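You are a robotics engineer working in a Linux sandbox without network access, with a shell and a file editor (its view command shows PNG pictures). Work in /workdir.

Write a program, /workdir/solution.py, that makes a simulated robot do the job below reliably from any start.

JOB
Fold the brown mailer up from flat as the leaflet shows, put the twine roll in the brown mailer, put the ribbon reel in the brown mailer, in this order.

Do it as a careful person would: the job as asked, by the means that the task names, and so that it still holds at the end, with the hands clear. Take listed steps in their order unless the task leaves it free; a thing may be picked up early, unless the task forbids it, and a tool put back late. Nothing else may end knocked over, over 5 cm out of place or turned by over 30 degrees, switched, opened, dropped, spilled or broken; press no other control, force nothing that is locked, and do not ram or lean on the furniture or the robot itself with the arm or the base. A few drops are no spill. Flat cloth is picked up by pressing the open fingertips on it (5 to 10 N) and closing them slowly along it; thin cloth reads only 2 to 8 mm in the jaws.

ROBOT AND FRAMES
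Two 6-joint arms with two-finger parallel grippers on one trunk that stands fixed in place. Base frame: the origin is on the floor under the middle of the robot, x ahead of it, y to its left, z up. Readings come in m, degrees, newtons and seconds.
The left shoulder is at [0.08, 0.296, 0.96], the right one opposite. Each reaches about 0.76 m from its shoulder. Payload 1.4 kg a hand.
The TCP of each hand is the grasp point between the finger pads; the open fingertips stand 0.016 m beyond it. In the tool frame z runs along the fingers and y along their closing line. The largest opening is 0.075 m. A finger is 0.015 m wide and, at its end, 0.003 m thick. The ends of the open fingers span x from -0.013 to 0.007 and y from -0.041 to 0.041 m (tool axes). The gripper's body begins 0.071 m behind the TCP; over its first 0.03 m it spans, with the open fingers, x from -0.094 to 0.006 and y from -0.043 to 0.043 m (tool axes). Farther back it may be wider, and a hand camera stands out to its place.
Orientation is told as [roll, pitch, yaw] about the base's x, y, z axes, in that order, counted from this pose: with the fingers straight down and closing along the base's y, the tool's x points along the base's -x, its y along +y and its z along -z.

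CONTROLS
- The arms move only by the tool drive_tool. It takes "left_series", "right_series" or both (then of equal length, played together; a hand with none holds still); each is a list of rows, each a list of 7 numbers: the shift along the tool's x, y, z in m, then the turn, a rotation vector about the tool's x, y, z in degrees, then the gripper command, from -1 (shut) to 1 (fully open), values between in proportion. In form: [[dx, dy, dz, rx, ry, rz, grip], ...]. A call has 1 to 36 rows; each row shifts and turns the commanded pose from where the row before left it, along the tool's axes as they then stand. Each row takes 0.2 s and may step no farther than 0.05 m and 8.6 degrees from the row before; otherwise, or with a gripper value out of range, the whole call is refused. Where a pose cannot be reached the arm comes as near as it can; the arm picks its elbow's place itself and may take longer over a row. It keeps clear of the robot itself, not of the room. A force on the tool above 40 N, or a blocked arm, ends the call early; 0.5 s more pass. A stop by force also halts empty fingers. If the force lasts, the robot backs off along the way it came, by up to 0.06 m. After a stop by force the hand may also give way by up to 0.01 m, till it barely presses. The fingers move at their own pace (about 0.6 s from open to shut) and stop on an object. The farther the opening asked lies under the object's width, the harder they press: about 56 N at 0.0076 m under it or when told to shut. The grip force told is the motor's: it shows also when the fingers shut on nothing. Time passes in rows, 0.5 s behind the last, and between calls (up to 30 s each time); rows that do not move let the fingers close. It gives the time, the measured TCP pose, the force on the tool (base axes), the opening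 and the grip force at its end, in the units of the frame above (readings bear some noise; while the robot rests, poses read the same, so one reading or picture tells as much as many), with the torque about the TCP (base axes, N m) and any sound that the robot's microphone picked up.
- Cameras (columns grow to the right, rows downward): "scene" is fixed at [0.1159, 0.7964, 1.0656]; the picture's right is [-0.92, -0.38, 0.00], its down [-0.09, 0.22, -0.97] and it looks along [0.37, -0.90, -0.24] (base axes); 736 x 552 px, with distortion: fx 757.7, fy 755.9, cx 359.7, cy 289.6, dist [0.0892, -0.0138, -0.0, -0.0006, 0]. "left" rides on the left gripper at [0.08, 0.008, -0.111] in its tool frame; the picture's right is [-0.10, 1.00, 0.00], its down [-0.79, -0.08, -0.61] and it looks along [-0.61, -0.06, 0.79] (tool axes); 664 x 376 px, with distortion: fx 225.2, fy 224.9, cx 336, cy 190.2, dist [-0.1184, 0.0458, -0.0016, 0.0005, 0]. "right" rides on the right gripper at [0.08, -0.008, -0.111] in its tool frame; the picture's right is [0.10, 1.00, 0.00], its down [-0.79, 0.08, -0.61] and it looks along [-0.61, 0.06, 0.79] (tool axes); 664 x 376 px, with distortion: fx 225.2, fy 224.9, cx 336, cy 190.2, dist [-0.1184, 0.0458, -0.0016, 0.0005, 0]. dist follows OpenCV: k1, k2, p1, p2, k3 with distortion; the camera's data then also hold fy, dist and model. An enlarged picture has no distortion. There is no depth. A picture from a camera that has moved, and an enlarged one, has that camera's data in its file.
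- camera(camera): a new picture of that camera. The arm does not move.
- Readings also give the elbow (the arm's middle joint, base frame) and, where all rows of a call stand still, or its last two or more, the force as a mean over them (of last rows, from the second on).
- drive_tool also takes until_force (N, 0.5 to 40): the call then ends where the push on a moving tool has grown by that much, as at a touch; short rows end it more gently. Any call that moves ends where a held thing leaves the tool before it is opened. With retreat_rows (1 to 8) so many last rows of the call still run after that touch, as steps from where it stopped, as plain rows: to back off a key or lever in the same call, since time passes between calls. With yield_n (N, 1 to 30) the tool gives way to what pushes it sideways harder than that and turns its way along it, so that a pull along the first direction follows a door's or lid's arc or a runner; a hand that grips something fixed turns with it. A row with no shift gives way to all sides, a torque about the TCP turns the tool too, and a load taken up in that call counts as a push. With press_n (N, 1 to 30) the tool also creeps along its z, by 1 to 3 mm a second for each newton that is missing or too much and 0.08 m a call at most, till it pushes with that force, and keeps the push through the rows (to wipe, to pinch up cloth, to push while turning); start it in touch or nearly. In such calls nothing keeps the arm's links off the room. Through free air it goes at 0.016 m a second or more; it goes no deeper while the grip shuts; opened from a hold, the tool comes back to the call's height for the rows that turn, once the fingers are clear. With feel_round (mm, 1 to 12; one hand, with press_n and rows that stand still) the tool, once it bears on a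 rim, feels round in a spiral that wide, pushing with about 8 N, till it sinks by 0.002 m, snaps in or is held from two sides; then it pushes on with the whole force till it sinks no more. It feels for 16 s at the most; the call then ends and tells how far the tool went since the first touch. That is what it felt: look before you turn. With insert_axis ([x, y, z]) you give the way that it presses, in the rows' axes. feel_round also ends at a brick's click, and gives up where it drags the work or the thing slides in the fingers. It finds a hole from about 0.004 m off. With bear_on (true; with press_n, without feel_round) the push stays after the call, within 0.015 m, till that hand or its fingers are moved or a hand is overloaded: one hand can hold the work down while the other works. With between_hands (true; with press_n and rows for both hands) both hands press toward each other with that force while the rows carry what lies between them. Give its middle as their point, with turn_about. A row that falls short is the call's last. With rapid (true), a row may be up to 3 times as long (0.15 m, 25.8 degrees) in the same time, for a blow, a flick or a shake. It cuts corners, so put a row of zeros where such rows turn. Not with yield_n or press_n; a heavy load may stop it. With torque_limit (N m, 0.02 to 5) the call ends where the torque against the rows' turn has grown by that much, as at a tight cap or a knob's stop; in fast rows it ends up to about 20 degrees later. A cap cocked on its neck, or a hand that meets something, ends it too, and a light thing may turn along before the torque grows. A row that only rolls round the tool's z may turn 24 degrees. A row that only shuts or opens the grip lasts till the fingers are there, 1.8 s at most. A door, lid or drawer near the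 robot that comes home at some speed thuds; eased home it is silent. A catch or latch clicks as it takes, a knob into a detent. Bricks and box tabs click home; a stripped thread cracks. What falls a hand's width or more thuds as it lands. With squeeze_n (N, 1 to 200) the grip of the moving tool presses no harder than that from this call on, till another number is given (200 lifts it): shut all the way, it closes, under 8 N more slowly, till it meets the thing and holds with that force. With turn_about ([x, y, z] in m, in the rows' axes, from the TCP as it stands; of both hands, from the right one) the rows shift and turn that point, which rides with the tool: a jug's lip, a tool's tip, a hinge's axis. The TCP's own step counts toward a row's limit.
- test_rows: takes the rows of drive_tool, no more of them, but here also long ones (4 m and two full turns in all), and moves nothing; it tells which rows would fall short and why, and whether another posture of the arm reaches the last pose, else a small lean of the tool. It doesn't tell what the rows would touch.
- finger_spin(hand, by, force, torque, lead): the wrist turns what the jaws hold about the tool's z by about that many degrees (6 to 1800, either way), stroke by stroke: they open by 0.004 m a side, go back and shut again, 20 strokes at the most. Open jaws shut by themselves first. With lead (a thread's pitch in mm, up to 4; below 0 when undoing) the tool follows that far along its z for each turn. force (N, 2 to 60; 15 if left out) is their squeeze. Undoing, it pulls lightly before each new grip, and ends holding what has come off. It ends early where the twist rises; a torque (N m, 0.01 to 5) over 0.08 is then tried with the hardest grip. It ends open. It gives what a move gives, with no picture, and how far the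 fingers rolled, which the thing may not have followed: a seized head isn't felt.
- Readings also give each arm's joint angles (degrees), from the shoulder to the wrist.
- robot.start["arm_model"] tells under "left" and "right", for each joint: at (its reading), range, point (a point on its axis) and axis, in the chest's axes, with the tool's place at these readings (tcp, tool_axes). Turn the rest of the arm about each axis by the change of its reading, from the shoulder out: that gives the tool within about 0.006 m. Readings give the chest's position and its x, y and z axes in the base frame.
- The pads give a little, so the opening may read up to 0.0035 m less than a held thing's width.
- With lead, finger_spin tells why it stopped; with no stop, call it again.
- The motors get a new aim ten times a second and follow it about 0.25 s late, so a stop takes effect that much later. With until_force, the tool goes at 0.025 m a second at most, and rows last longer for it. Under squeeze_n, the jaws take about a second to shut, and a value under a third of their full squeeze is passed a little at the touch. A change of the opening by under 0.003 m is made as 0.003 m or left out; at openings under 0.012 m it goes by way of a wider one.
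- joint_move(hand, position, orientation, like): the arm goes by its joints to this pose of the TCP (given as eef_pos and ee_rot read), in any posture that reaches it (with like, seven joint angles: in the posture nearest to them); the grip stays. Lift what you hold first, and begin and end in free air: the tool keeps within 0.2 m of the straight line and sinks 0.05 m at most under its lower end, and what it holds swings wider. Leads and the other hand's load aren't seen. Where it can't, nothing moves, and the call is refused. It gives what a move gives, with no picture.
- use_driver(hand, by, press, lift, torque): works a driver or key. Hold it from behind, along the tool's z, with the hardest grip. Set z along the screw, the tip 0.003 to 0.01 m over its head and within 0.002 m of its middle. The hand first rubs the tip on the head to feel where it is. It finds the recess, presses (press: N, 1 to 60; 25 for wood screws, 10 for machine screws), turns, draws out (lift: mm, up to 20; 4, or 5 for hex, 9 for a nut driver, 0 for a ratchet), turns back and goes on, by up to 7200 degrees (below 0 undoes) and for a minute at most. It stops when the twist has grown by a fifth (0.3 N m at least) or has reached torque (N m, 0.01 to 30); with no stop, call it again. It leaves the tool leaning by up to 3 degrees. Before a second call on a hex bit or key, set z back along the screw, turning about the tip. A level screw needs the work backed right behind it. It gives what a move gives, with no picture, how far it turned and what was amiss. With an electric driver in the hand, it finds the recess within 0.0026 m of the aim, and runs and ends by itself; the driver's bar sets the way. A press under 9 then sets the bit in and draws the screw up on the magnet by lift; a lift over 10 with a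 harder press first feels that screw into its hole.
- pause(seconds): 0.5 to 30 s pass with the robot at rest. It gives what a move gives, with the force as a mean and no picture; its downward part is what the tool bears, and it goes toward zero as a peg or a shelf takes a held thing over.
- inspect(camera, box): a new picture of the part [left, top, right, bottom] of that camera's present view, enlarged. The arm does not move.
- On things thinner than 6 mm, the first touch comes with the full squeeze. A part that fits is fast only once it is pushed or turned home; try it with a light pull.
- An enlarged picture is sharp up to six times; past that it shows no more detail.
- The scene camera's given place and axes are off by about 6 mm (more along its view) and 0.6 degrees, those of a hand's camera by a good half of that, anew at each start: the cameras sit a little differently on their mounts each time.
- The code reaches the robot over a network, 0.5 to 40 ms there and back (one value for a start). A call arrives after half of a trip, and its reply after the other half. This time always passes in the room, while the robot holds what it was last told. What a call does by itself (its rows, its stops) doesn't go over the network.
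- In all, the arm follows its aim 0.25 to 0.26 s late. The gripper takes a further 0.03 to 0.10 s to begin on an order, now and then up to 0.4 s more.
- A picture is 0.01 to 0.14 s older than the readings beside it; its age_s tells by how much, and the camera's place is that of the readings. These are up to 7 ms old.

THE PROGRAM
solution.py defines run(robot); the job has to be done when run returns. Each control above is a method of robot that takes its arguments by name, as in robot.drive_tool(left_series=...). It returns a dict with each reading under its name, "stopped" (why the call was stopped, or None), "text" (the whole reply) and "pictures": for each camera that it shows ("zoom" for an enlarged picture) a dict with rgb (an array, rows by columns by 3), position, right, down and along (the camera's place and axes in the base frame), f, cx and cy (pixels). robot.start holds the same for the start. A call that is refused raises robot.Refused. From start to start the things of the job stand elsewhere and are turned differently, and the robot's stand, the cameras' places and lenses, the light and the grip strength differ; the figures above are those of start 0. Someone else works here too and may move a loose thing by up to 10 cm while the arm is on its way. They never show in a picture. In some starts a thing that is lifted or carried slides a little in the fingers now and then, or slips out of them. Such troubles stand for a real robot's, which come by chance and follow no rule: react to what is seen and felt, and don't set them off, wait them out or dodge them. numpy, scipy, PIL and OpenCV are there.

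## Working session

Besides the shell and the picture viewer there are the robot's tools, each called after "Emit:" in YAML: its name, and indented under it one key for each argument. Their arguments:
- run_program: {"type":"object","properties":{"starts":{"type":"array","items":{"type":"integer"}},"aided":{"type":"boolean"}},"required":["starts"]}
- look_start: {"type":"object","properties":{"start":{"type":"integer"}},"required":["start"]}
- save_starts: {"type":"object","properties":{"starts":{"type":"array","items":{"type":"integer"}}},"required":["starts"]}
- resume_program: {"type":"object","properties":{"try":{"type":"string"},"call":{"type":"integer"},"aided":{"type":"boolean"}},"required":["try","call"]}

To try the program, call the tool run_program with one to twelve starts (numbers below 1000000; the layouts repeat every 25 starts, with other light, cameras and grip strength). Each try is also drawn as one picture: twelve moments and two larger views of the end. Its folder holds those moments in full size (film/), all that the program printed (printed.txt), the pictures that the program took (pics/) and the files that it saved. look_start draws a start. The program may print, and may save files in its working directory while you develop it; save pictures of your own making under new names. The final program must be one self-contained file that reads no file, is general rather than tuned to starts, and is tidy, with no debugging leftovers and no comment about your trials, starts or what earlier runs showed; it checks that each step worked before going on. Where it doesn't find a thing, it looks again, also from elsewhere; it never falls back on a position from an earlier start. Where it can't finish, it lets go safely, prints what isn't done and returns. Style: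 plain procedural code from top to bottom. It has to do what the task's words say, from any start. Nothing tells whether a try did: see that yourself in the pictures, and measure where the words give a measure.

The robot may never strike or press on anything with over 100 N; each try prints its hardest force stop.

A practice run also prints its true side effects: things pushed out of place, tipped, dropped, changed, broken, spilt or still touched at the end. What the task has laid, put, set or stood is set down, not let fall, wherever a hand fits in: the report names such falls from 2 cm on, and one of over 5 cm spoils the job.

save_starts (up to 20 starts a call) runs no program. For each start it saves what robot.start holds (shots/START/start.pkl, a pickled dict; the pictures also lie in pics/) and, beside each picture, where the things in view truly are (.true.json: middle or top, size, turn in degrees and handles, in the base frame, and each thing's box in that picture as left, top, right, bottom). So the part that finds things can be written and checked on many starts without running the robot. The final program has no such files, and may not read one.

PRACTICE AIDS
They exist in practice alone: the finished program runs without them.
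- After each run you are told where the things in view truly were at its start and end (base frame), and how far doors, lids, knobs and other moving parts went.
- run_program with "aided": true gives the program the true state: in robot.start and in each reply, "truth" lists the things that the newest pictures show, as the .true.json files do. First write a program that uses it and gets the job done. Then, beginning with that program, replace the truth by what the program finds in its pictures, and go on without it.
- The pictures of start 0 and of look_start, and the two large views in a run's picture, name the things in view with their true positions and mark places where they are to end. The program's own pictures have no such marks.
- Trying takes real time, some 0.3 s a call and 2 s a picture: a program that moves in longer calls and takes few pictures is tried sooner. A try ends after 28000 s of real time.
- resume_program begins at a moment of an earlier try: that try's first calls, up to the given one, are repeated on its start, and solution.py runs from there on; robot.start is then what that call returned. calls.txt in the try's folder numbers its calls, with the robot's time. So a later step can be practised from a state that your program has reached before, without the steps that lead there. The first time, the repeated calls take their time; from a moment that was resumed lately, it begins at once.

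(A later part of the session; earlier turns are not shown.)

```bash
cd /workdir; cat src/c_find.py src/e_job.py
```

```text
# ---------------------------------------------------------------- the table and the two things

THINGS = {'twine roll': (0.025, 0.038, 0.005), 'ribbon reel': (0.027, 0.020, 0)}
RING = A(*[(cos(a), sin(a), 0) for a in range(0, 360, 20)])
OVERVIEWS = ((0.33, 0.28, -4), (0.36, 0.28, 28), (0.42, 0.12, 5), (0.42, 0.4, 15))


def ramp(v, low, high):
    return np.clip((v - low) / (high - low), 0, 1)


def prepare(pic):
    """Mark what the robot and the mailer cover in a picture."""
    mailer = silhouette(pic, panels(S['X'], S['folds']))
    pic['covered'] = np.maximum(pic['robot'], cv2.dilate(mailer, np.ones((7, 7))))
    return pic


def likeness(pic, name, places, gap):
    """From 0 to 1, how much the picture looks as if the thing stood at each of the places."""
    radius, height, rounding = THINGS[name]
    foot = np.c_[places, np.full(len(places), TABLE)][:, None]
    behind = np.sum((pic['position'] - foot) * RING, 2) < radius
    level = foot + A(0, 0, 1) * np.where(behind, height - rounding, rounding)[..., None]
    points = np.stack([level + (radius - gap) * RING, level + (radius + gap) * RING,
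                       foot + A(0, 0, height) + 0.45 * radius * RING], 1)
    q = project(pic, points.reshape(-1, 3)).reshape(*points.shape[:3], 2)
    seen = in_view(pic, points.reshape(-1, 3), 2).reshape(q.shape[:3]) & (sample(pic['covered'], q) < 0.5)
    red, yellow, light = (sample(pic[k], q).transpose(1, 0, 2) for k in ('red', 'yellow', 'light'))
    light = np.log(light + 3)
    contrast = np.sqrt((red[0] - red[1]) ** 2 + (yellow[0] - yellow[1]) ** 2 + 0.04 * (light[0] - light[1]) ** 2)
    outline = ramp(contrast, 0.03, 0.1) * ramp(red[1], 0.04, 0) * ramp(yellow[1], 0.25, 0.18)
    if name == 'twine roll':
        top = ramp(red[2] + yellow[2], 0.15, 0.27) * ramp(red[2], 0.35, 0.28) * ramp(red[2], 0.03, 0.08)
    else:
        top = ramp(light[2] - np.median(light[1], 1)[:, None], -0.05, 0.15) * ramp(red[2], -0.025, 0)
        top *= ramp(yellow[2], 0.2, 0.15) * ramp(yellow[2], 0, 0.035)
    return np.prod([np.mean(valid * score, 1) / np.maximum(np.mean(valid, 1), 0.75)
                    for valid, score in ((seen[:, 0] & seen[:, 1], outline), (seen[:, 2], top))], 0)


def spot(pic, name, near=None):
    """How well the thing is seen, and where on the table."""
    places = GRID[::2, ::2].reshape(-1, 2)
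    places = places[(np.abs(places[:, 0] - 0.48) < 0.3) & (np.abs(places[:, 1]) < 0.56)]
    if near is not None:
        places = places[np.linalg.norm(places - near, axis=1) < 0.15]
    coarse = likeness(pic, name, places, 0.008)
    steps = np.arange(-0.012, 0.0121, 0.001)
    around = places[np.argmax(coarse)] + np.stack(np.meshgrid(steps, steps), 2).reshape(-1, 2)
    fine = likeness(pic, name, around, 0.004)
    return (coarse.max() + fine.max()) / 2, np.average(around, 0, np.maximum(fine - 0.85 * fine.max(), 0) + 1e-9)


def overview(h, x, y, lean):
    approach(h, (A(x, -SIDE[h] * y, 1), stance(0, 0, lean), 0))
    return prepare(look(h))


def find_thing(name, pics=()):
    """Note where a thing stands, looking from more and more places until it is plainly seen."""
    found = [spot(pic, name) for pic in pics]
    for view in OVERVIEWS[2 if pics else 0:]:
        for h in HANDS if name == 'twine roll' else HANDS[::-1]:
            if not any(score > 0.8 for score, _ in found):
                found.append(spot(overview(h, *view), name))
                retire(h)
    score, place = max(found, key=lambda sighting: sighting[0])
    print('found', name, np.round([f[0] for f in found], 2), place * 1000, titem(name))  # DEV
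    S['at'][name] = place
    return score > 0.6


def area(shapes):
    """The cells of the grid under these outlines."""
    mask = np.zeros(GRID.shape[:2], np.uint8)
    for shape in shapes:
        cv2.fillPoly(mask, [np.round((shape[:, 1::-1] - GRID[0, 0, ::-1]) / CELL * 8).astype(np.int32)], 1, shift=3)
    return mask > 0


def cell(places):
    index = np.round((places[..., :2] - GRID[0, 0]) / CELL).astype(int)
    return tuple(np.clip(index, 0, A(*GRID.shape[:2]).astype(int) - 1).T)


def footprint(X, folds):
    return [BLANK[name]['loops'][0] @ R.T + t for name, (R, t) in panels(X, folds).items()]


def distance_to(cells):
    return cv2.distanceTransform((~cells).astype(np.uint8), cv2.DIST_L2, 5) * CELL


def table_colours(pics):
    """The colours of the table's plane as most pictures show them, its brightness being 1."""
    views = []
    for pic in pics:
        covered, seen = from_above(pic, pic['covered'], 0)
        layers = np.array([from_above(pic, pic[k], 0)[0] for k in ('red', 'yellow', 'light')])
        seen &= covered < 0.5
        middle = seen & (np.abs(GRID[..., 0] - 0.48) < 0.14) & (np.abs(GRID[..., 1]) < 0.27)
        if middle.any():
            layers[2] /= np.median(layers[2][middle])
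            views.append(np.where(seen, layers, np.inf))
    views = np.sort(views, 0)
    return np.take_along_axis(views, np.maximum(np.isfinite(views).sum(0) - 1, 0)[None] // 2, 0)[0]


def survey(pics):
    """Find the table's edges and the leaflet that stands at its back."""
    red, yellow, light = table_colours(pics)
    x, y, seen = GRID[:, 0, 0], GRID[0, :, 1], np.isfinite(red)
    for place in S['at'].values():
        seen &= np.linalg.norm(GRID - place, axis=2) > 0.06
    foreign = seen & ((np.abs(red + 0.05) > 0.1) | (np.abs(yellow + 0.025) > 0.1))

    def share(cells, band, axis):
        return np.compress(band, cells, axis).sum(axis) / np.maximum(np.compress(band, seen, axis).sum(axis), 6)

    near = x[(x < 0.45) & (share(foreign, np.abs(y) < 0.25, 1) > 0.6)].max(initial=x[seen.any(1)][0])
    left = y[(y > 0.2) & (share(foreign, np.abs(x - near - 0.2) < 0.15, 0) > 0.7)].min(initial=0.6)
    floor = share(seen & (red > 0.3), np.abs(x - near - 0.06) < 0.04, 0) > 0.5
    right = y[(y < -0.15) & floor].max(initial=-1)
    right = right if right > -1 else min(place[1] for place in S['at'].values()) - 0.05
    white = seen & (light > 1.35) & (red + yellow > 0) & (GRID[..., 0] > near + 0.3) & (y > right) & (y < left)
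    white = cv2.morphologyEx(white.astype(np.uint8), cv2.MORPH_OPEN, np.ones((2, 6))) > 0
    S['leaflet'] = np.maximum.accumulate(white, 0)
    S['edges'] = near, x[white.any(1)].min(initial=0.8), right, left


# ---------------------------------------------------------------- keeping track of the mailer

def match(pic, X, folds):
    loose = {name: 10 for name, angle in folds.items() if angle and not name.endswith('ear')}
    return fit([pic], X, folds, loose, (10, 10, 1.5, 0.3, 0.3, 4), (16, 12, 8, 6, 4, 3, 3))


def merit(F):
    return F['hits'] * (1.5 - 0.5 / max(F['share'], 0.01))


def search_near(pic):
    """Poses within about 12 cm of the last known one whose outline covers the most card."""
    card, steps = (2 * pic['card'] - 1) * (1 - pic['robot']), np.arange(-0.12, 0.121, 0.024)
    poses = [flat_pose(S['X'][1][0] + dx, S['X'][1][1] + dy, yaw_of(S['X']) + turn)
             for dx in steps for dy in steps for turn in (-20, 0, 20)]
    return sorted(poses, key=lambda X: -np.sum(card * silhouette(pic, panels(X, S['folds']))))[:4]


def observe(h, *guesses):
    """Update the mailer's pose from a new picture, and note how its flaps are seen to stand.
    The guesses are other ways that they may stand. Tells how far it lay from where it was thought to be."""
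    states = [{**S['folds'], **guess} for guess in ({}, *guesses)]
    for camera in (h, 'scene', OTHER[h]):
        pic = look(camera)
        best = max((match(pic, S['X'], folds) for folds in states), key=merit)
        if best['share'] < 0.7 and not S['pins']:
            poses = search_near(pic) if S['folds'] else search_flat(pic, range(0, 360, 4))
            best = max([best] + [match(pic, X, folds) for X in poses for folds in states], key=merit)
        told(pic, best)  # DEV
        if best['share'] > 0.55 and best['hits'] > 40:
            moved = np.linalg.norm((best['X'][1] - S['X'][1])[:2])
            S.update(X=flat_pose(*best['X'][1][:2], yaw_of(best['X'])), seen=best['folds'], picture=pic)
            return moved
    raise Stuck('the mailer is no longer seen as it should stand')


def adopt(*flaps):
    """Take these flaps to stand as they were last seen. Gives the first one's angle."""
    S['folds'].update({flap: S['seen'][flap] for flap in flaps if flap in S['seen']})
    return S['folds'].get(flaps[0], 0)


def ear_contrast(pic, name, folds):
    """From 0 to 1, how plainly the picture shows an edge where an ear's free edges would be with these folds."""
    (R, t), ear = panels(S['X'], folds)[name], BLANK[name]
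    free = np.all(np.abs(ear['points'][:, :2]) > (0.089, 0.06), 1)
    P, along = ear['points'][free] @ R.T + t, ear['tangents'][free] @ R.T
    q = project(pic, P)
    across = unit(project(pic, P + 1e-4 * along) - q)[:, ::-1] * (1, -1)
    light = np.log(sample(pic['light'], q[:, None] + np.arange(-4, 5)[:, None] * across[:, None]) + 3)
    step = np.abs(light[:, 3:] - light[:, :-3]).max(1)
    return np.mean(ramp(step, 0.08, 0.25) * in_view(pic, P, 4) * (sample(pic['robot'], q) < 0.5))


def sticks_out(h, wall):
    """Whether the last picture shows a wall's ear standing out to the side, and not folded in."""
    name = f'{h} {wall} ear'
    leans = (58, 61, 64, 67) if wall == 'back' else (72, 76, 80)
    outside, inside = (max(ear_contrast(S['picture'], name, {wall: lean, name: angle}) for angle in angles for lean in leans)
                       for angles in (range(-40, 76, 4), range(76, 112, 4)))
    print('  ear seen', name, round(inside, 2), round(outside, 2))  # DEV
    return outside > max(1.25 * inside, 0.07)


# ---------------------------------------------------------------- carrying the two things

CARRY = {'twine roll': dict(hand='left', height=24, lean=40, place=(8, 36), entry=14),
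         'ribbon reel': dict(hand='right', height=11, lean=31, place=(-6, -27), entry=8)}
PAD = (-4, 0, 10)


def carry_point(name, F, place, lean, opening=None):
    """The waypoint at which the middle of the thing's foot is at this place."""
    return aim(CARRY[name]['hand'], F, A(*place) + A(0, 0, CARRY[name]['height']), stance(0, 0, lean), PAD, opening)


def above(lean):
    return A(-60 * sin(lean), 0, 60 + 60 * cos(lean))


def carry_margin(name, place, lean):
    R = stance(0, 0, lean)
    return margin(CARRY[name]['hand'], on_table(place), [((0, 0, 10), R), (above(lean) + A(0, 0, 20), R)])


def best_lean(name, *places):
    return max((0, 15, 30, 42), key=lambda a: min(12, *[carry_margin(name, p, a) for p in places]) - abs(a - 15) / 10)


def holding(name):
    return 35 < width(CARRY[name]['hand']) < 62


def sight(name, lean):
    """Look at a thing from above, or search for it. Tells how far it stands from where it was thought to be."""
    h, before = CARRY[name]['hand'], S['at'][name]
    approach(h, carry_point(name, on_table(before), above(lean), lean, 75), 0.83)
    score, S['at'][name] = spot(prepare(look(h)), name, before)
    print('sight', name, round(score, 2), S['at'][name] * 1000, titem(name))  # DEV
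    if score > 0.7:
        return np.linalg.norm(S['at'][name] - before)
    retire(h)
    if not find_thing(name):
        raise Stuck(f'the {name} is not found')
    return np.inf


def pick(name, lean):
    """One try at taking a thing into the fingers, with a last look just before they go round it."""
    h = CARRY[name]['hand']
    if sight(name, lean) > 0.02:
        return False
    F = on_table(S['at'][name])
    go(h, carry_point(name, F, (-8, 0, 45), lean))
    score, place = spot(prepare(look(h)), name, S['at'][name])
    print('  low', round(score, 2), place * 1000, titem(name))  # DEV
    if score > 0.7 and np.linalg.norm(place - S['at'][name]) > 0.008:
        S['at'][name] = place
        return False
    if go(h, carry_point(name, F, (0, 0, 0), lean), step=0.012, still=1):
        set_grip(h, 0, squeeze_n=15, still=4)
        rep(f'gripped {name} w{width(h):.1f} {titem(name)}', h, F, PAD)  # DEV
        if holding(name):
            return True
    release(name, lean)
    return False


def release(name, lean):
    """Open the fingers and lift them off, noting the place between them as the thing's."""
    h = CARRY[name]['hand']
    x, y, z = tip_place(h, on_table((0, 0)), PAD)
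    S['at'][name] = A(x, y) / 1000
    set_grip(h, 75, still=3)
    go(h, carry_point(name, on_table(S['at'][name]), (-8, 0, max(z, 55)), lean), step=0.015)


def set_aside(name, place):
    h = CARRY[name]['hand']
    for _ in range(8):
        lean = best_lean(name, S['at'][name], place)
        if not pick(name, lean):
            continue
        F = on_table(place)
        if go(h, carry_point(name, on_table(S['at'][name]), (0, 0, 17), lean), carry_point(name, F, (0, 0, 17), lean),
              step=0.02):
            go(h, carry_point(name, F, (0, 0, -2), lean), step=0.006, still=1)
        release(name, lean)
        sight(name, lean)
        if np.linalg.norm(S['at'][name] - place) < 0.015:
            return retire(h)
    raise Stuck(f'the {name} could not be set aside')


def make_room(now, *later):
    """Set aside whichever thing stands within the first outlines, if possible where the later ones miss it too."""
    near, back, right, left = S['edges']
    gaps = [distance_to(area(shapes)) for shapes in (now, *later)]
    x, y = GRID[..., 0], GRID[..., 1]
    for name, other in zip(THINGS, list(THINGS)[::-1]):
        if gaps[0][cell(S['at'][name])] > 0.04:
            continue
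        free = (x > near + 0.05) & (x < back - 0.03) & (y > right + 0.05) & (y < left - 0.05)
        free &= (distance_to(S['leaflet']) > 0.06) & (np.linalg.norm(GRID - S['at'][other], axis=2) > 0.13)
        cost = np.linalg.norm(GRID - S['at'][name], axis=2) + 100 * np.maximum(0.05 - gaps[0], 0)
        cost += sum(0.3 * (gap < 0.048) + 5 * np.maximum(0.056 - gap, 0) for gap in gaps)
        for place in GRID[free][np.argsort(cost[free])][:3000:5]:
            if max(carry_margin(name, place, lean) for lean in (15, 30)) > 8:
                break
        print('aside', name, S['at'][name], place, [round(float(g[cell(place)]), 3) for g in gaps])  # DEV
        if np.linalg.norm(place - S['at'][name]) > 0.02:
            set_aside(name, place)


def seen_inside(pic, name):
    """Whether a thing's bright round top shows in the mailer: the twine roll's with its reddish core, the reel's
    with its dark hole."""
    (R, t), (radius, height, _) = S['X'], THINGS[name]
    rim = A(*[(u, v, 54) for u in np.linspace(-76, 76, 7) for v in (-48, 0, 48)]) / 1000 @ R.T + t
    opening = cv2.fillConvexPoly(np.zeros_like(pic['robot']), cv2.convexHull(pixels(pic, rim)), 1, shift=3)
    tops = A(*[(u, v, 1000 * (height + THICK)) for u in range(-56, 57, 2) for v in range(-28, 29, 2)]) / 1000 @ R.T + t
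    rings = tops[:, None] + radius * A(0.08, 0.4, 0.8, 1.2)[:, None, None, None] * RING
    q = project(pic, rings.reshape(-1, 3)).reshape(*rings.shape[:3], 2)
    red, light = sample(pic['red'], q), np.log(sample(pic['light'], q) + 3)
    seen = sample(opening * (1 - pic['robot']), q) > 0.5
    if name == 'twine roll':
        core = ramp(red[0].mean(1)[:, None] - red[1], 0.01, 0.04)
    else:
        core = ramp(light[1] - light[0].mean(1)[:, None], 0.15, 0.4)
    edge = ramp(light[2] - light[3], 0.03, 0.15)
    score = np.prod([np.sum(sign * valid, 1) / np.maximum(np.sum(valid, 1), 10)
                     for sign, valid in ((core, seen[1]), (edge, seen[2] & seen[3]))], 0)
    keep(pic); print('inside', name, score.max().round(2))  # DEV
    return score.max() > 0.72


def is_inside(name):
    """Look into the mailer from the front, and from its sides if need be."""
    h = CARRY[name]['hand']
    for y in (0, 50, -50):
        approach(h, aim(h, frame('floor'), (-40, y, 140), stance(0, 0, 30), opening=75))
        if seen_inside(look(h), name):
            return True
    return False


def put_in(name):
    """Carry a thing low to the mailer's side, lift it over the wall and set it down on the floor."""
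    h, lean, (x, y), entry = (CARRY[name][key] for key in ('hand', 'lean', 'place', 'entry'))
    beside = -190 * SIDE[h]
    for _ in range(8):
        look_at_side(h)
        F = frame('floor')
        if carry_margin(name, S['at'][name], lean) < 3:
            set_aside(name, (F[1] + F[0] @ A(10, 1.2 * beside, 0) / 1000)[:2])
        if not (pick(name, lean) or carry_margin(name, S['at'][name], lean) > 3 and pick(name, lean)):
            continue
        carried = go(h, carry_point(name, on_table(S['at'][name]), (0, 0, 17), lean),
                     carry_point(name, F, (x - entry, beside, 17), lean), step=0.025)
        carried = carried and go(h, carry_point(name, F, (x - entry, beside, 72), lean),
                                 carry_point(name, F, (x - entry, y, 72), lean), step=0.02, still=1)
        rep(f'over box w{width(h):.1f} {titem(name)}', h, F, PAD)  # DEV
        if carried and holding(name):
            if go(h, carry_point(name, F, (x - entry / 2, y, 30), lean), carry_point(name, F, (x, y, 10), lean), step=0.01):
                go(h, carry_point(name, F, (x, y, 1), lean), step=0.004, still=1)
            rep(f'set down w{width(h):.1f} {titem(name)}', h, F, PAD)  # DEV
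            set_grip(h, 2000 * THINGS[name][0] + 8, still=3)
            go(h, carry_point(name, F, (x - entry, y, 45), lean), carry_point(name, F, (x - entry - 10, y, 85), lean),
               step=0.012)
            rep(f'put {titem(name)}')  # DEV
        else:
            release(name, lean)
        if abs(tip_place(h, F)[1]) < 130 and is_inside(name):
            return retire(h)
    raise Stuck(f'the {name} does not stay in the fingers')


# ---------------------------------------------------------------- the job

def patch(X, u, v0, v1):
    """A rectangle on the table in the axes of the mailer at X, in mm."""
    return A((-u, v0, 0), (u, v0, 0), (u, v1, 0), (-u, v1, 0)) / 1000 @ X[0].T + X[1]


def sweep(X, goal, folds):
    """What the mailer and the hand that draws it pass over."""
    return [shape for pose in [X] + route(X, goal) for shape in footprint(pose, folds) + [patch(pose, 100, -135, -50)]]


def get_ready():
    """Calibrate, find the things, and choose where the mailer is to lie: first crosswise, then facing the robot."""
    for h in HANDS:
        jump(h, *home(h))
    if not any(calibrate() for _ in range(3)):
        raise Stuck('the flat mailer is not seen well enough')
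    tX()  # DEV
    pics = []
    for h in HANDS:
        pics += [overview(h, *view) for view in OVERVIEWS[:2]]
        retire(h)
    for name in THINGS:
        if not find_thing(name, pics):
            raise Stuck(f'the {name} is not found')
    survey(pics)
    near, back, right, left = S['edges']
    x = min(np.clip(near + 0.15, 0.39, 0.46), max(back - 0.225, 0.38))
    if abs(yaw_of(S['X'])) < 90:
        S['crosswise'], S['front hand'] = flat_pose(x, min(0.02, left - 0.38), 0), 'right'
    else:
        S['crosswise'], S['front hand'] = flat_pose(x, max(-0.02, right + 0.28), 180), 'left'
    S['facing'] = flat_pose(max(x, 0.44), np.clip((right + left) / 2, -0.02, 0.02), -90)
    print('edges', np.round(S['edges'], 3), S['X'][1], round(yaw_of(S['X'])), S['crosswise'][1], S['facing'][1])  # DEV


def fold_mailer():
    crosswise, facing, h = S['crosswise'], S['facing'], S['front hand']
    for_walls = [patch(crosswise, 120, -240, 430)] + footprint(crosswise, {})
    for_walls += sweep(crosswise, facing, {'front': 80, 'back': 70})
    for_sides = [patch(facing, 330, -140, 110), patch(facing, 150, 0, 400), patch(facing, 700, -400, -55)]

    make_room([shape for X in [S['X']] + route(S['X'], crosswise) for shape in footprint(X, {})], for_walls, for_sides)
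    mark('room')  # DEV
    slide_to(crosswise)
    for hand in HANDS:
        retire(hand)
    make_room(for_walls, for_sides)
    mark('station')  # DEV
    raise_front(h)
    mark('front')  # DEV
    raise_back(OTHER[h])
    mark('back')  # DEV
    move_mailer([h], facing)
    make_room(for_sides)
    mark('turned')  # DEV

    for h in ('right', 'left'):
        retire(OTHER[h])
        set_ajar(h, h + ' inner', (-12 * SIDE[h], 25, h == 'left'), 13)
    mark('ajar')  # DEV
    fold_ends()


def run(robot):
    setup(robot)
    S['robot'] = Count(robot)  # DEV
    to_do = ['fold the mailer'] + [f'put the {name} in the mailer' for name in THINGS]
    try:
        get_ready()
        mark('ready')  # DEV
        fold_mailer()
        to_do.pop(0)
        for name in THINGS:
            put_in(name)
            to_do.pop(0)
            mark(name[:5])  # DEV
        print('The mailer is folded, with the twine roll and the ribbon reel in it.')
    except (Stuck, robot.Refused) as why:
        let_go()
        print(f'Stopped, because {why}. Not done: {", ".join(to_do)}.')
```

```bash
cd /workdir; cat src/d_fold.py
```

```text
# ---------------------------------------------------------------- hands on the mailer

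FLAPS = {'front': (0, -51.5, 0, 52.5), 'back': (0, 51.5, 180, 53), 'tuck': (0, 204.5, 180, 45.2),
         'right inner': (148.2, 0, 90, 51), 'left inner': (-148.2, 0, -90, 51),
         'right outer': (88.2, 0, 90, 53), 'left outer': (-88.2, 0, -90, 53), 'floor': (0, 0, 90, 0)}
TIP = (-4, 0, 16)


def frame(flap, X=None):
    """Axes on the table under a flap's crease: x along the crease, y away from the flap.
    The floor's stand under its middle, with x toward the lid."""
    R, t = X or S['X']
    u, v, turn, _ = FLAPS[flap]
    return R @ rot(z=turn), t + R @ A(u, v, 0) / 1000


def tool_pose(F, place, R, tip=TIP):
    R = F[0] @ R
    return F[1] + (F[0] @ A(*place) - R @ A(*tip)) / 1000, R


def aim(h, F, place, R, tip=TIP, opening=None, push=None):
    """The waypoint that brings a point of the hand to a place in the frame F (both in mm)."""
    p, R = tool_pose(F, place, R, tip)
    if not S.get('quiet') and inverse(h, p, R)[1] < 0: print('  !! reach', h, np.round(inverse(h, p, R)[0]), np.round(p, 2))  # DEV
    force = None if push is None else F[0] @ A(*push)
    return (*command(h, p, R, force, p + R @ A(*tip) / 1000), opening)


def tip_place(h, F, tip=TIP):
    p, R = true_pose(h)
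    return F[0].T @ ((p - F[1]) * 1000 + R @ A(*tip))


def toe(lean):
    """The lowest point along the fingertip's width."""
    return np.interp(lean, (-6, 6), (-10, 1))


def margin(h, F, poses):
    return min(inverse(h, *tool_pose(F, place, R))[1] for place, R in poses)


def natural(h, F, places, tilt):
    """The tool's axes with this tilt in which these places are easiest to reach."""
    options = [(stance(0, tilt, lean, flip), lean) for lean in (0, 10, 20) for flip in (False, True)]
    return max(options, key=lambda o: min(margin(h, F, [(place, o[0]) for place in places]), 10) - o[1] / 10)[0]


def hover(h, flap, place, R, *guesses, height=0.86):
    """Look at the mailer from above a flap, and follow it if it has moved."""
    for _ in range(3):
        approach(h, aim(h, frame(flap), place, R, opening=75), height)
        if observe(h, *guesses) < 0.012:
            break


def hold(h, F, place, R, press=20):
    """Pin the mailer's floor with the closed fingertips."""
    x, y = place
    off = aim(h, F, A(x, y, 3) - R[:, 2] * 75 / -R[2, 2], R, opening=0)
    approach(h, off)
    go(h, aim(h, F, (x, y, 12), R), step=0.02, still=1)
    go(h, aim(h, F, (x, y, 3), R, push=(0, 0, -3)), step=0.004)
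    pin(h, aim(h, F, (x, y, 3), R, push=(0, 0, -press)), aim(h, F, (x, y, 3), R), aim(h, F, (x, y, 10), R), off)
    rep('hold', h, F)  # DEV


# ---------------------------------------------------------------- starting a crease, moving the mailer

def crack_point(h, flap, grasp, z, tilt, opening, press=0.):
    """The waypoint that sets the inner finger on the card behind a crease, the outer one being at the flap's edge."""
    along, lean, flip = grasp
    return aim(h, frame(flap), (along, 70.5 - FLAPS[flap][3], z), stance(0, tilt, lean, flip),
               (toe(lean), (1 - 2 * flip) * (opening / 2 + 1.5), 16), push=(0, 0, -press))


def crack(h, flap, grasp, press, squeeze):
    """One finger pins the card behind a crease while the other squeezes the flap's edge up."""
    def point(*args):
        return crack_point(h, flap, grasp, *args)

    go(h, point(45, 3.5, 75), point(12, 3.5, 75), still=1)
    go(h, point(3, 3.5, 75, 3), step=0.004)
    bear_down(h, point(3, 3.5, 75, press))
    rep('  press', h, frame(flap), (toe(grasp[1]), (1 - 2 * grasp[2]) * 39, 16))  # DEV
    set_grip(h, 0, squeeze_n=squeeze, still=1)
    w = width(h)
    if w > 40:
        go(h, *[point(3, -t, w - 0.1 * t, press) for t in np.linspace(-3.5, 29, 8)[1:]], step=0.05)
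        rep(f'  top {w:.1f} {width(h):.1f}', h, frame(flap), (toe(grasp[1]), (1 - 2 * grasp[2]) * w / 2, 16))  # DEV
        go(h, point(3, -29, w - 3, 6)[:2] + (75,), still=1)
    go(h, point(40, -10, 75)[:2] + (75,), point(80, 0, 75))
    rep(f'cracked {w:.1f}')  # DEV


def grasps(*places):
    """Ways to stand over a flap: the place along its crease, the lean and which way round."""
    return [(along, lean, flip) for along in places for lean in (0, 12, 25) for flip in (0, 1)]


FRONT_GRASPS = grasps(-30, 30, -60, 60)


def choose_crack(h, flap, options):
    """The grasp with which the flap is easiest to crack."""
    def ease(grasp):
        poses = (100, 0, 75), (3, 3.5, 75, 20), (3, -29, 55, 20)
        spare = min(inverse(h, *crack_point(h, flap, grasp, *pose)[:2])[1] for pose in poses)
        return min(spare, 12) + spare / 20 - grasp[1] / 5 - abs(grasp[0]) / 60

    S['quiet'] = 1  # DEV
    print('ajar', flap, max(options, key=ease), round(max(map(ease, options))))  # DEV
    best = max(options, key=ease)
    S['quiet'] = 0  # DEV
    return best


def set_ajar(h, flap, grasp, wanted):
    """Crack a flap's crease until the flap stays up by this angle."""
    for attempt in range(6):
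        hover(h, flap, (grasp[0], -20, 85), stance(0, 0, *grasp[1:]))
        angle = adopt(flap)
        if angle > wanted - 2 * max(attempt - 2, 0):
            return
        if attempt < 5:
            crack(h, flap, grasp, *((20, 15) if attempt < 2 else (24, 18)))
            S['folds'][flap] = max(angle, 0) + 9
    raise Stuck(f'the {flap} flap does not come up')


def on_table(place):
    return np.eye(3), A(*place[:2], TABLE)


def route(X, goal, steps=8):
    """Poses from one place to another, drawn back where the blank would brush the leaflet."""
    gap, turn, way = distance_to(S['leaflet']), wrap(yaw_of(goal) - yaw_of(X)), []
    for share in np.linspace(0, 1, steps + 1)[1:]:
        x, y, _ = X[1] + share * (goal[1] - X[1])
        for back in np.arange(0, 0.05, 0.004):
            pose = flat_pose(x - back, y, yaw_of(X) + share * turn)
            if gap[cell(np.vstack(footprint(pose, S['folds'])))].min() > 0.015:
                break
        way.append(pose)
    return way


def at_station(goal):
    return np.linalg.norm(S['X'][1] - goal[1]) < 0.025 and abs(wrap(yaw_of(S['X']) - yaw_of(goal))) < 6


def under(X, spot):
    return on_table(X[1] + X[0] @ spot)


def plan_slide(way):
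    """How many steps of the way both hands can slide the blank, and each one's spot on it and its axes for that."""
    plans = []
    for line in range(-40, 41, 10):
        poses = [X for X in [S['X']] + way if abs(line + wrap(yaw_of(X) - yaw_of(S['X']))) < 42]
        choice = {}
        for h in HANDS:
            spot, options = A(0, 0.015, 0) - SIDE[h] * 0.095 * S['X'][0].T @ A(-sin(line), cos(line), 0), []
            for tilt, lean in ((0, 0), (5, 12), (10, 25), (20, 35), (28, 42)):
                R, count = stance(0, SIDE[h] * tilt, lean), 0
                while count < len(poses) and margin(h, under(poses[count], spot), [((0, 0, z), R) for z in (85, -40)]) > 6:
                    count += 1
                options.append((count - lean / 30, count, (spot, R)))
            choice[h] = max(options, key=lambda option: option[0])
        merits, counts, _ = zip(*choice.values())
        plans.append((min(merits) + sum(merits) / 100 - abs(line) / 100, min(counts) - 1, {h: choice[h][2] for h in HANDS}))
    return max(plans, key=lambda plan: plan[0])[1:]


def slide(goal, press=12):
    """Press the fingertips of both hands on the flat blank and slide it toward a pose."""
    steps, spots = plan_slide(route(S['X'], goal))
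    print('slide', steps, [(np.round(spot[:2] * 1000), np.round(R[:, 2], 2)) for spot, R in spots.values()])  # DEV
    if steps < 1:
        raise Stuck('the mailer is out of reach')

    def tips(X):
        return {h: under(X, spots[h][0])[1] for h in HANDS}

    def bear(stops, z, force=0., opening=0, **options):
        """Through stops, each with both tips' places and the places that they are drawn toward."""
        return drive({h: [aim(h, on_table(at[h]), (0, 0, z), spots[h][1], opening=opening,
                              push=force * (0.45 * unit(toward[h] - at[h]) - A(0, 0, 1))) for at, toward in stops]
                      for h in HANDS}, **options)

    for h in HANDS:
        approach(h, aim(h, under(S['X'], spots[h][0]), (0, 0, 85), spots[h][1], opening=75), 0.825)
    if observe('left' if S['X'][1][1] > 0 else 'right') > 0.02:
        return [retire(h) for h in HANDS]
    way = [tips(X) for X in [S['X']] + route(S['X'], goal, 24)]
    ahead = way[1:] + [{h: 2 * way[-1][h] - way[-2][h] for h in HANDS}]
    stops = list(zip(way, ahead))[:3 * steps + 1]
    bear([(way[0], way[0])], 12, step=0.02, still=1)
    bear([(way[0], way[0])], 3, 3, step=0.005)
    for force in (0.6 * press, press):
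        bear([(way[0], way[0])], 3, force, step=0.012, still=1)
    rep('  pressed', 'left', on_table(way[0]['left'])); rep('  ', 'right', on_table(way[0]['right']))  # DEV
    bear(stops[:1], 3, press, step=0.012)
    bear(stops[1:], 3, press, step=0.05, still=3)
    rep('  slid', 'left', on_table(stops[-1][0]['left'])); rep('  ', 'right', on_table(stops[-1][0]['right']))  # DEV
    now = {h: A(*tip_place(h, on_table((0, 0)))[:2] / 1000, TABLE) for h in HANDS}
    across, before = now['left'] - now['right'], way[0]['left'] - way[0]['right']
    R = rot(z=np.degrees(np.arctan2(across[1], across[0]) - np.arctan2(before[1], before[0]))) @ S['X'][0]
    S['X'] = R, (now['left'] + now['right']) / 2 - R @ A(0, 0.015, 0)
    bear([(now, now)], 3, press, step=0.012)
    bear([(now, now)], 10, step=0.012)
    bear([(now, now)], 85, opening=75)
    rep('  lifted')  # DEV
    observe('left' if S['X'][1][1] > 0 else 'right')


def slide_to(goal):
    for _ in range(8):
        if at_station(goal):
            return
        slide(goal)
    raise Stuck('the mailer could not be slid to where both hands reach it')


def pinch(h, along, lean, flip):
    """Close the fingers on the front wall as it stands, which brings it upright. Gives the tips' height on it."""
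    F, length, angle = frame('front'), FLAPS['front'][3], S['folds']['front']
    depth = min(26, length * sin(angle) - 1.5)
    z, edge = 1.5 + length * sin(angle) - depth, -length * cos(angle)
    face = edge + depth * cos(angle) / sin(angle)
    R, tip, gap = stance(0, 0, lean, flip), (toe(lean), 0, 16), min(abs(face - edge) + 30, 75)

    def point(y, z, opening, **more):
        return aim(h, F, (along, y, z), R, tip, opening, **more)

    middle, height = (edge + face) / 2, length + 1.5 - depth
    go(h, point(middle, 80, gap), point(middle, z + 10, gap), still=1)
    go(h, point(middle, z, gap, push=(0, 0, -2 * (z < 5))), step=0.005, still=1)
    rep('  around', h, F, tip)  # DEV
    for opening in np.arange(gap - 10, 11.9, -5):
        a = max(min(angle, 180 - angle), np.degrees(np.arctan2(depth + 3, opening)))
        y = middle if a <= angle or angle > 90 else opening / 2 - length * cos(a)
        step = point(y, 1.5 + length * sin(a) - depth, opening, push=(0, 0, -2 * (angle < 60)))
        go(h, step, step=0.008, squeeze_n=30)
    go(h, *[step[:2] + (0,)] * 2, point(0, height, 0, push=(0, 0, -1.5)), step=0.008, still=1)
    set_grip(h, 0, squeeze_n=200, still=1)
    rep(f'pinched {width(h):.1f}', h, F, tip)  # DEV
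    return height


def drag(h, grasp, way):
    """Pinch the front wall and draw the mailer through these poses."""
    along, lean, flip = grasp
    R, tip, before = stance(0, 0, lean, flip), (toe(lean), 0, 16), S['folds']['front']
    height = pinch(h, *grasp)
    if 1 < width(h) < 5:
        go(h, *[aim(h, frame('front', X), (along, 0, height), R, tip, push=(0, 0, -1.5)) for X in way],
           step=0.012, turn=4, still=2)
        S['X'] = min(way, key=lambda X: np.linalg.norm(tip_place(h, frame('front', X), tip)[:2] - (along, 0))
                     + np.linalg.norm(rotvec((X[0] @ R).T @ true_pose(h)[1])))
        S['folds']['front'] = max(before, 45)
        rep(f'dragged {width(h):.1f}', h, frame('front'))  # DEV
    F, rest = frame('front'), S['folds']['front']
    y = -(height + 52) / 2 * cos(rest)
    go(h, aim(h, F, (along, y, max(12, height * sin(rest))), R, tip, 50), step=0.012, still=1)
    go(h, aim(h, F, (along, y, 85), R, tip))
    rep('let go')  # DEV
    hover(h, 'front', (along, -20, 85), R)
    adopt('front')


def choose_grasp(hands, way):
    """The hand and its grasp on the front wall that take the mailer farthest along the way, and how far that is."""
    options = []
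    for h in hands:
        for grasp in FRONT_GRASPS:
            along, lean, flip = grasp
            R, spare = stance(0, 0, lean, flip), []
            for X in [S['X']] + way:
                spare.append(margin(h, frame('front', X), [((along, -25, 110), R), ((along, -25, 0), R)]))
                if spare[-1] < 4:
                    spare.pop()
                    break
            if spare:
                options.append((4 * len(spare) + min(*spare, 15) - lean / 5 - abs(along) / 15, h, grasp, len(spare) - 1))
    if not options:
        raise Stuck('the front wall is out of reach')
    return max(options)[1:]


def move_mailer(hands, goal):
    """Draw the mailer to a pose by its front wall, in as many grasps as it takes."""
    for _ in range(6):
        h, grasp, steps = choose_grasp(hands, route(S['X'], goal))
        print('grasp', h, grasp, steps)  # DEV
        retire(OTHER[h])
        planned = S['X']
        hover(h, 'front', (grasp[0], -20, 85), stance(0, 0, *grasp[1:]))
        if np.linalg.norm(S['X'][1] - planned[1]) < 0.02:
            drag(h, grasp, route(S['X'], goal)[:max(steps, 1)])
        if at_station(goal) and S['folds']['front'] > 30:
            return retire(h)
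    raise Stuck('the mailer could not be moved to where both hands reach it')


# ---------------------------------------------------------------- the front and back walls

def wall_point(h, F, along, R, angle, force=1., radius=40, down=0.):
    """The waypoint of a fingertip that pushes a wall up from outside."""
    normal = A(0, sin(angle), cos(angle))
    place = A(along, -radius * cos(angle), 1.5 + radius * sin(angle)) - 3 * normal
    return aim(h, F, place, R, push=normal * force * (0.033 * angle + 0.8) * 40 / radius + down * A(0, 0.4, -0.92))


def bear_on_wall(h, F, along, R):
    """Press the overfolded front wall farther down. Its ears stand on the side flaps; they may give, but not fold."""
    def press(force):
        go(h, wall_point(h, F, along, R, 142, 0, down=force), step=0.012, still=3)
        fine(f'  force {force}', h, F)  # DEV
        return reading(h)[0][2]

    for force in (12, 17, 21):
        level = press(force)
    for _ in range(8):
        wait(3)
        if reading(h)[0][2] < level - 0.0015:
            force -= 4
            level = press(force)
    fine('  waited', h, F)  # DEV
    go(h, wall_point(h, F, along, R, 142, 1.5), step=0.012)


def overfold(h, flap, along, R, start):
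    """Bend a wall well past upright, hold it there and let it come back slowly."""
    F = frame(flap)
    go(h, *[wall_point(h, F, along, R, a) for a in (*np.arange(start, 135, 15), 140)],
       wall_point(h, F, along, R, 142, 1.5), step=0.008)
    rep('  over', h, F)  # DEV
    if flap == 'front':
        bear_on_wall(h, F, along, R)
    else:
        wait(25)
    go(h, *[wall_point(h, F, along, R, a, max(0, (a - 90) / 60)) for a in range(135, 60, -10)], step=0.008)
    go(h, aim(h, F, (along, -70, 60), R))
    fine('raised', h, F)  # DEV


def slip_under(h, F, flap, along, edge, R):
    """Run the closed fingertips along the table, in under the raised edge of a flap."""
    z = np.clip(0.4 * FLAPS[flap][3] * sin(S['folds'][flap]), 4, 8)
    approach(h, aim(h, F, (along, edge - 27, 40), R, opening=0))
    go(h, aim(h, F, (along, edge - 17, z + 8), R), still=1)
    go(h, aim(h, F, (along, edge - 14, z), R), step=0.004)
    go(h, aim(h, F, (along, edge + 10, z + 1), R), step=0.01)
    rep('  under', h, F)  # DEV


def raise_front(h):
    for _ in range(3):
        along = -26 * np.sign(frame('front')[0][0, 0])
        set_ajar(h, 'front', choose_crack(h, 'front', grasps(along, 2 * along)), 15)
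        F, angle = frame('front'), S['folds']['front']
        retire(h)
        hold(OTHER[h], F, (along, 65), natural(OTHER[h], F, [(along, 65, 3), (along, 110, 120)], -35))
        R = natural(h, F, [(along, -80, 50), (along, 30, 25)], 48)
        slip_under(h, F, 'front', along, -52.5, R)
        overfold(h, 'front', along, R, max(angle, 25))
        unpin(OTHER[h])
        S['folds'].update({'front': 85, 'left front ear': -10, 'right front ear': -10})
        hover(h, 'front', (along, -90, 85), natural(h, F, [(along, -90, 120)], 0), {'front': angle})
        if adopt('front') > 66:
            return retire(h)
    raise Stuck('the front wall does not stay up')


def raise_back(h):
    """Slide a fingertip under the tuck flap, swing the lid up with the back wall, and bend that past upright.
    The tip draws outward as it lifts: pushed toward the crease, the lid would bend instead of the wall."""
    for _ in range(3):
        before = dict(S['folds'])
        if before.get('back', 0) < 25:
            set_ajar(h, 'tuck', choose_crack(h, 'tuck', grasps(0, -20, 20)), 14)
        F = frame('back')
        hold(OTHER[h], F, (0, 54), natural(OTHER[h], F, [(0, 54, 3), (0, 100, 120)], -32))
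        R = natural(h, F, [(0, -225, 40), (0, -200, 150), (0, 25, 170), (0, 35, 30)], 55)
        slip_under(h, F, 'tuck', 0, -198, R)
        go(h, aim(h, F, (0, -172, 20), R), aim(h, F, (0, -157, 30), R), step=0.01)
        rep('  low', h, F)  # DEV
        for angle, radius in ((22, 163), (36, 168), (52, 171), (68, 171), (84, 169), (98, 166), (92, 135), (88, 95),
                              (90, 50)):
            go(h, wall_point(h, F, 0, R, angle, 1, radius), step=0.015)
            rep(f'  swing {angle} {radius}', h, F)  # DEV
        overfold(h, 'back', 0, R, 100)
        go(h, aim(h, F, (0, -200, 90), R))
        retire(h)
        unpin(OTHER[h])
        S['folds'].update(back=76, lid=-8)
        hover(OTHER[h], 'front', (0, -60, 100), natural(OTHER[h], frame('front'), [(0, -60, 120)], 0),
              {'back': 50}, {'back': before.get('back', 0), 'lid': 0}, {'back': 3, 'lid': 85})
        if adopt('back', 'lid', 'tuck') > 60:
            return
        retire(OTHER[h])
        if S['folds']['lid'] > 40:
            break
    raise Stuck('the back wall does not stay up')
```

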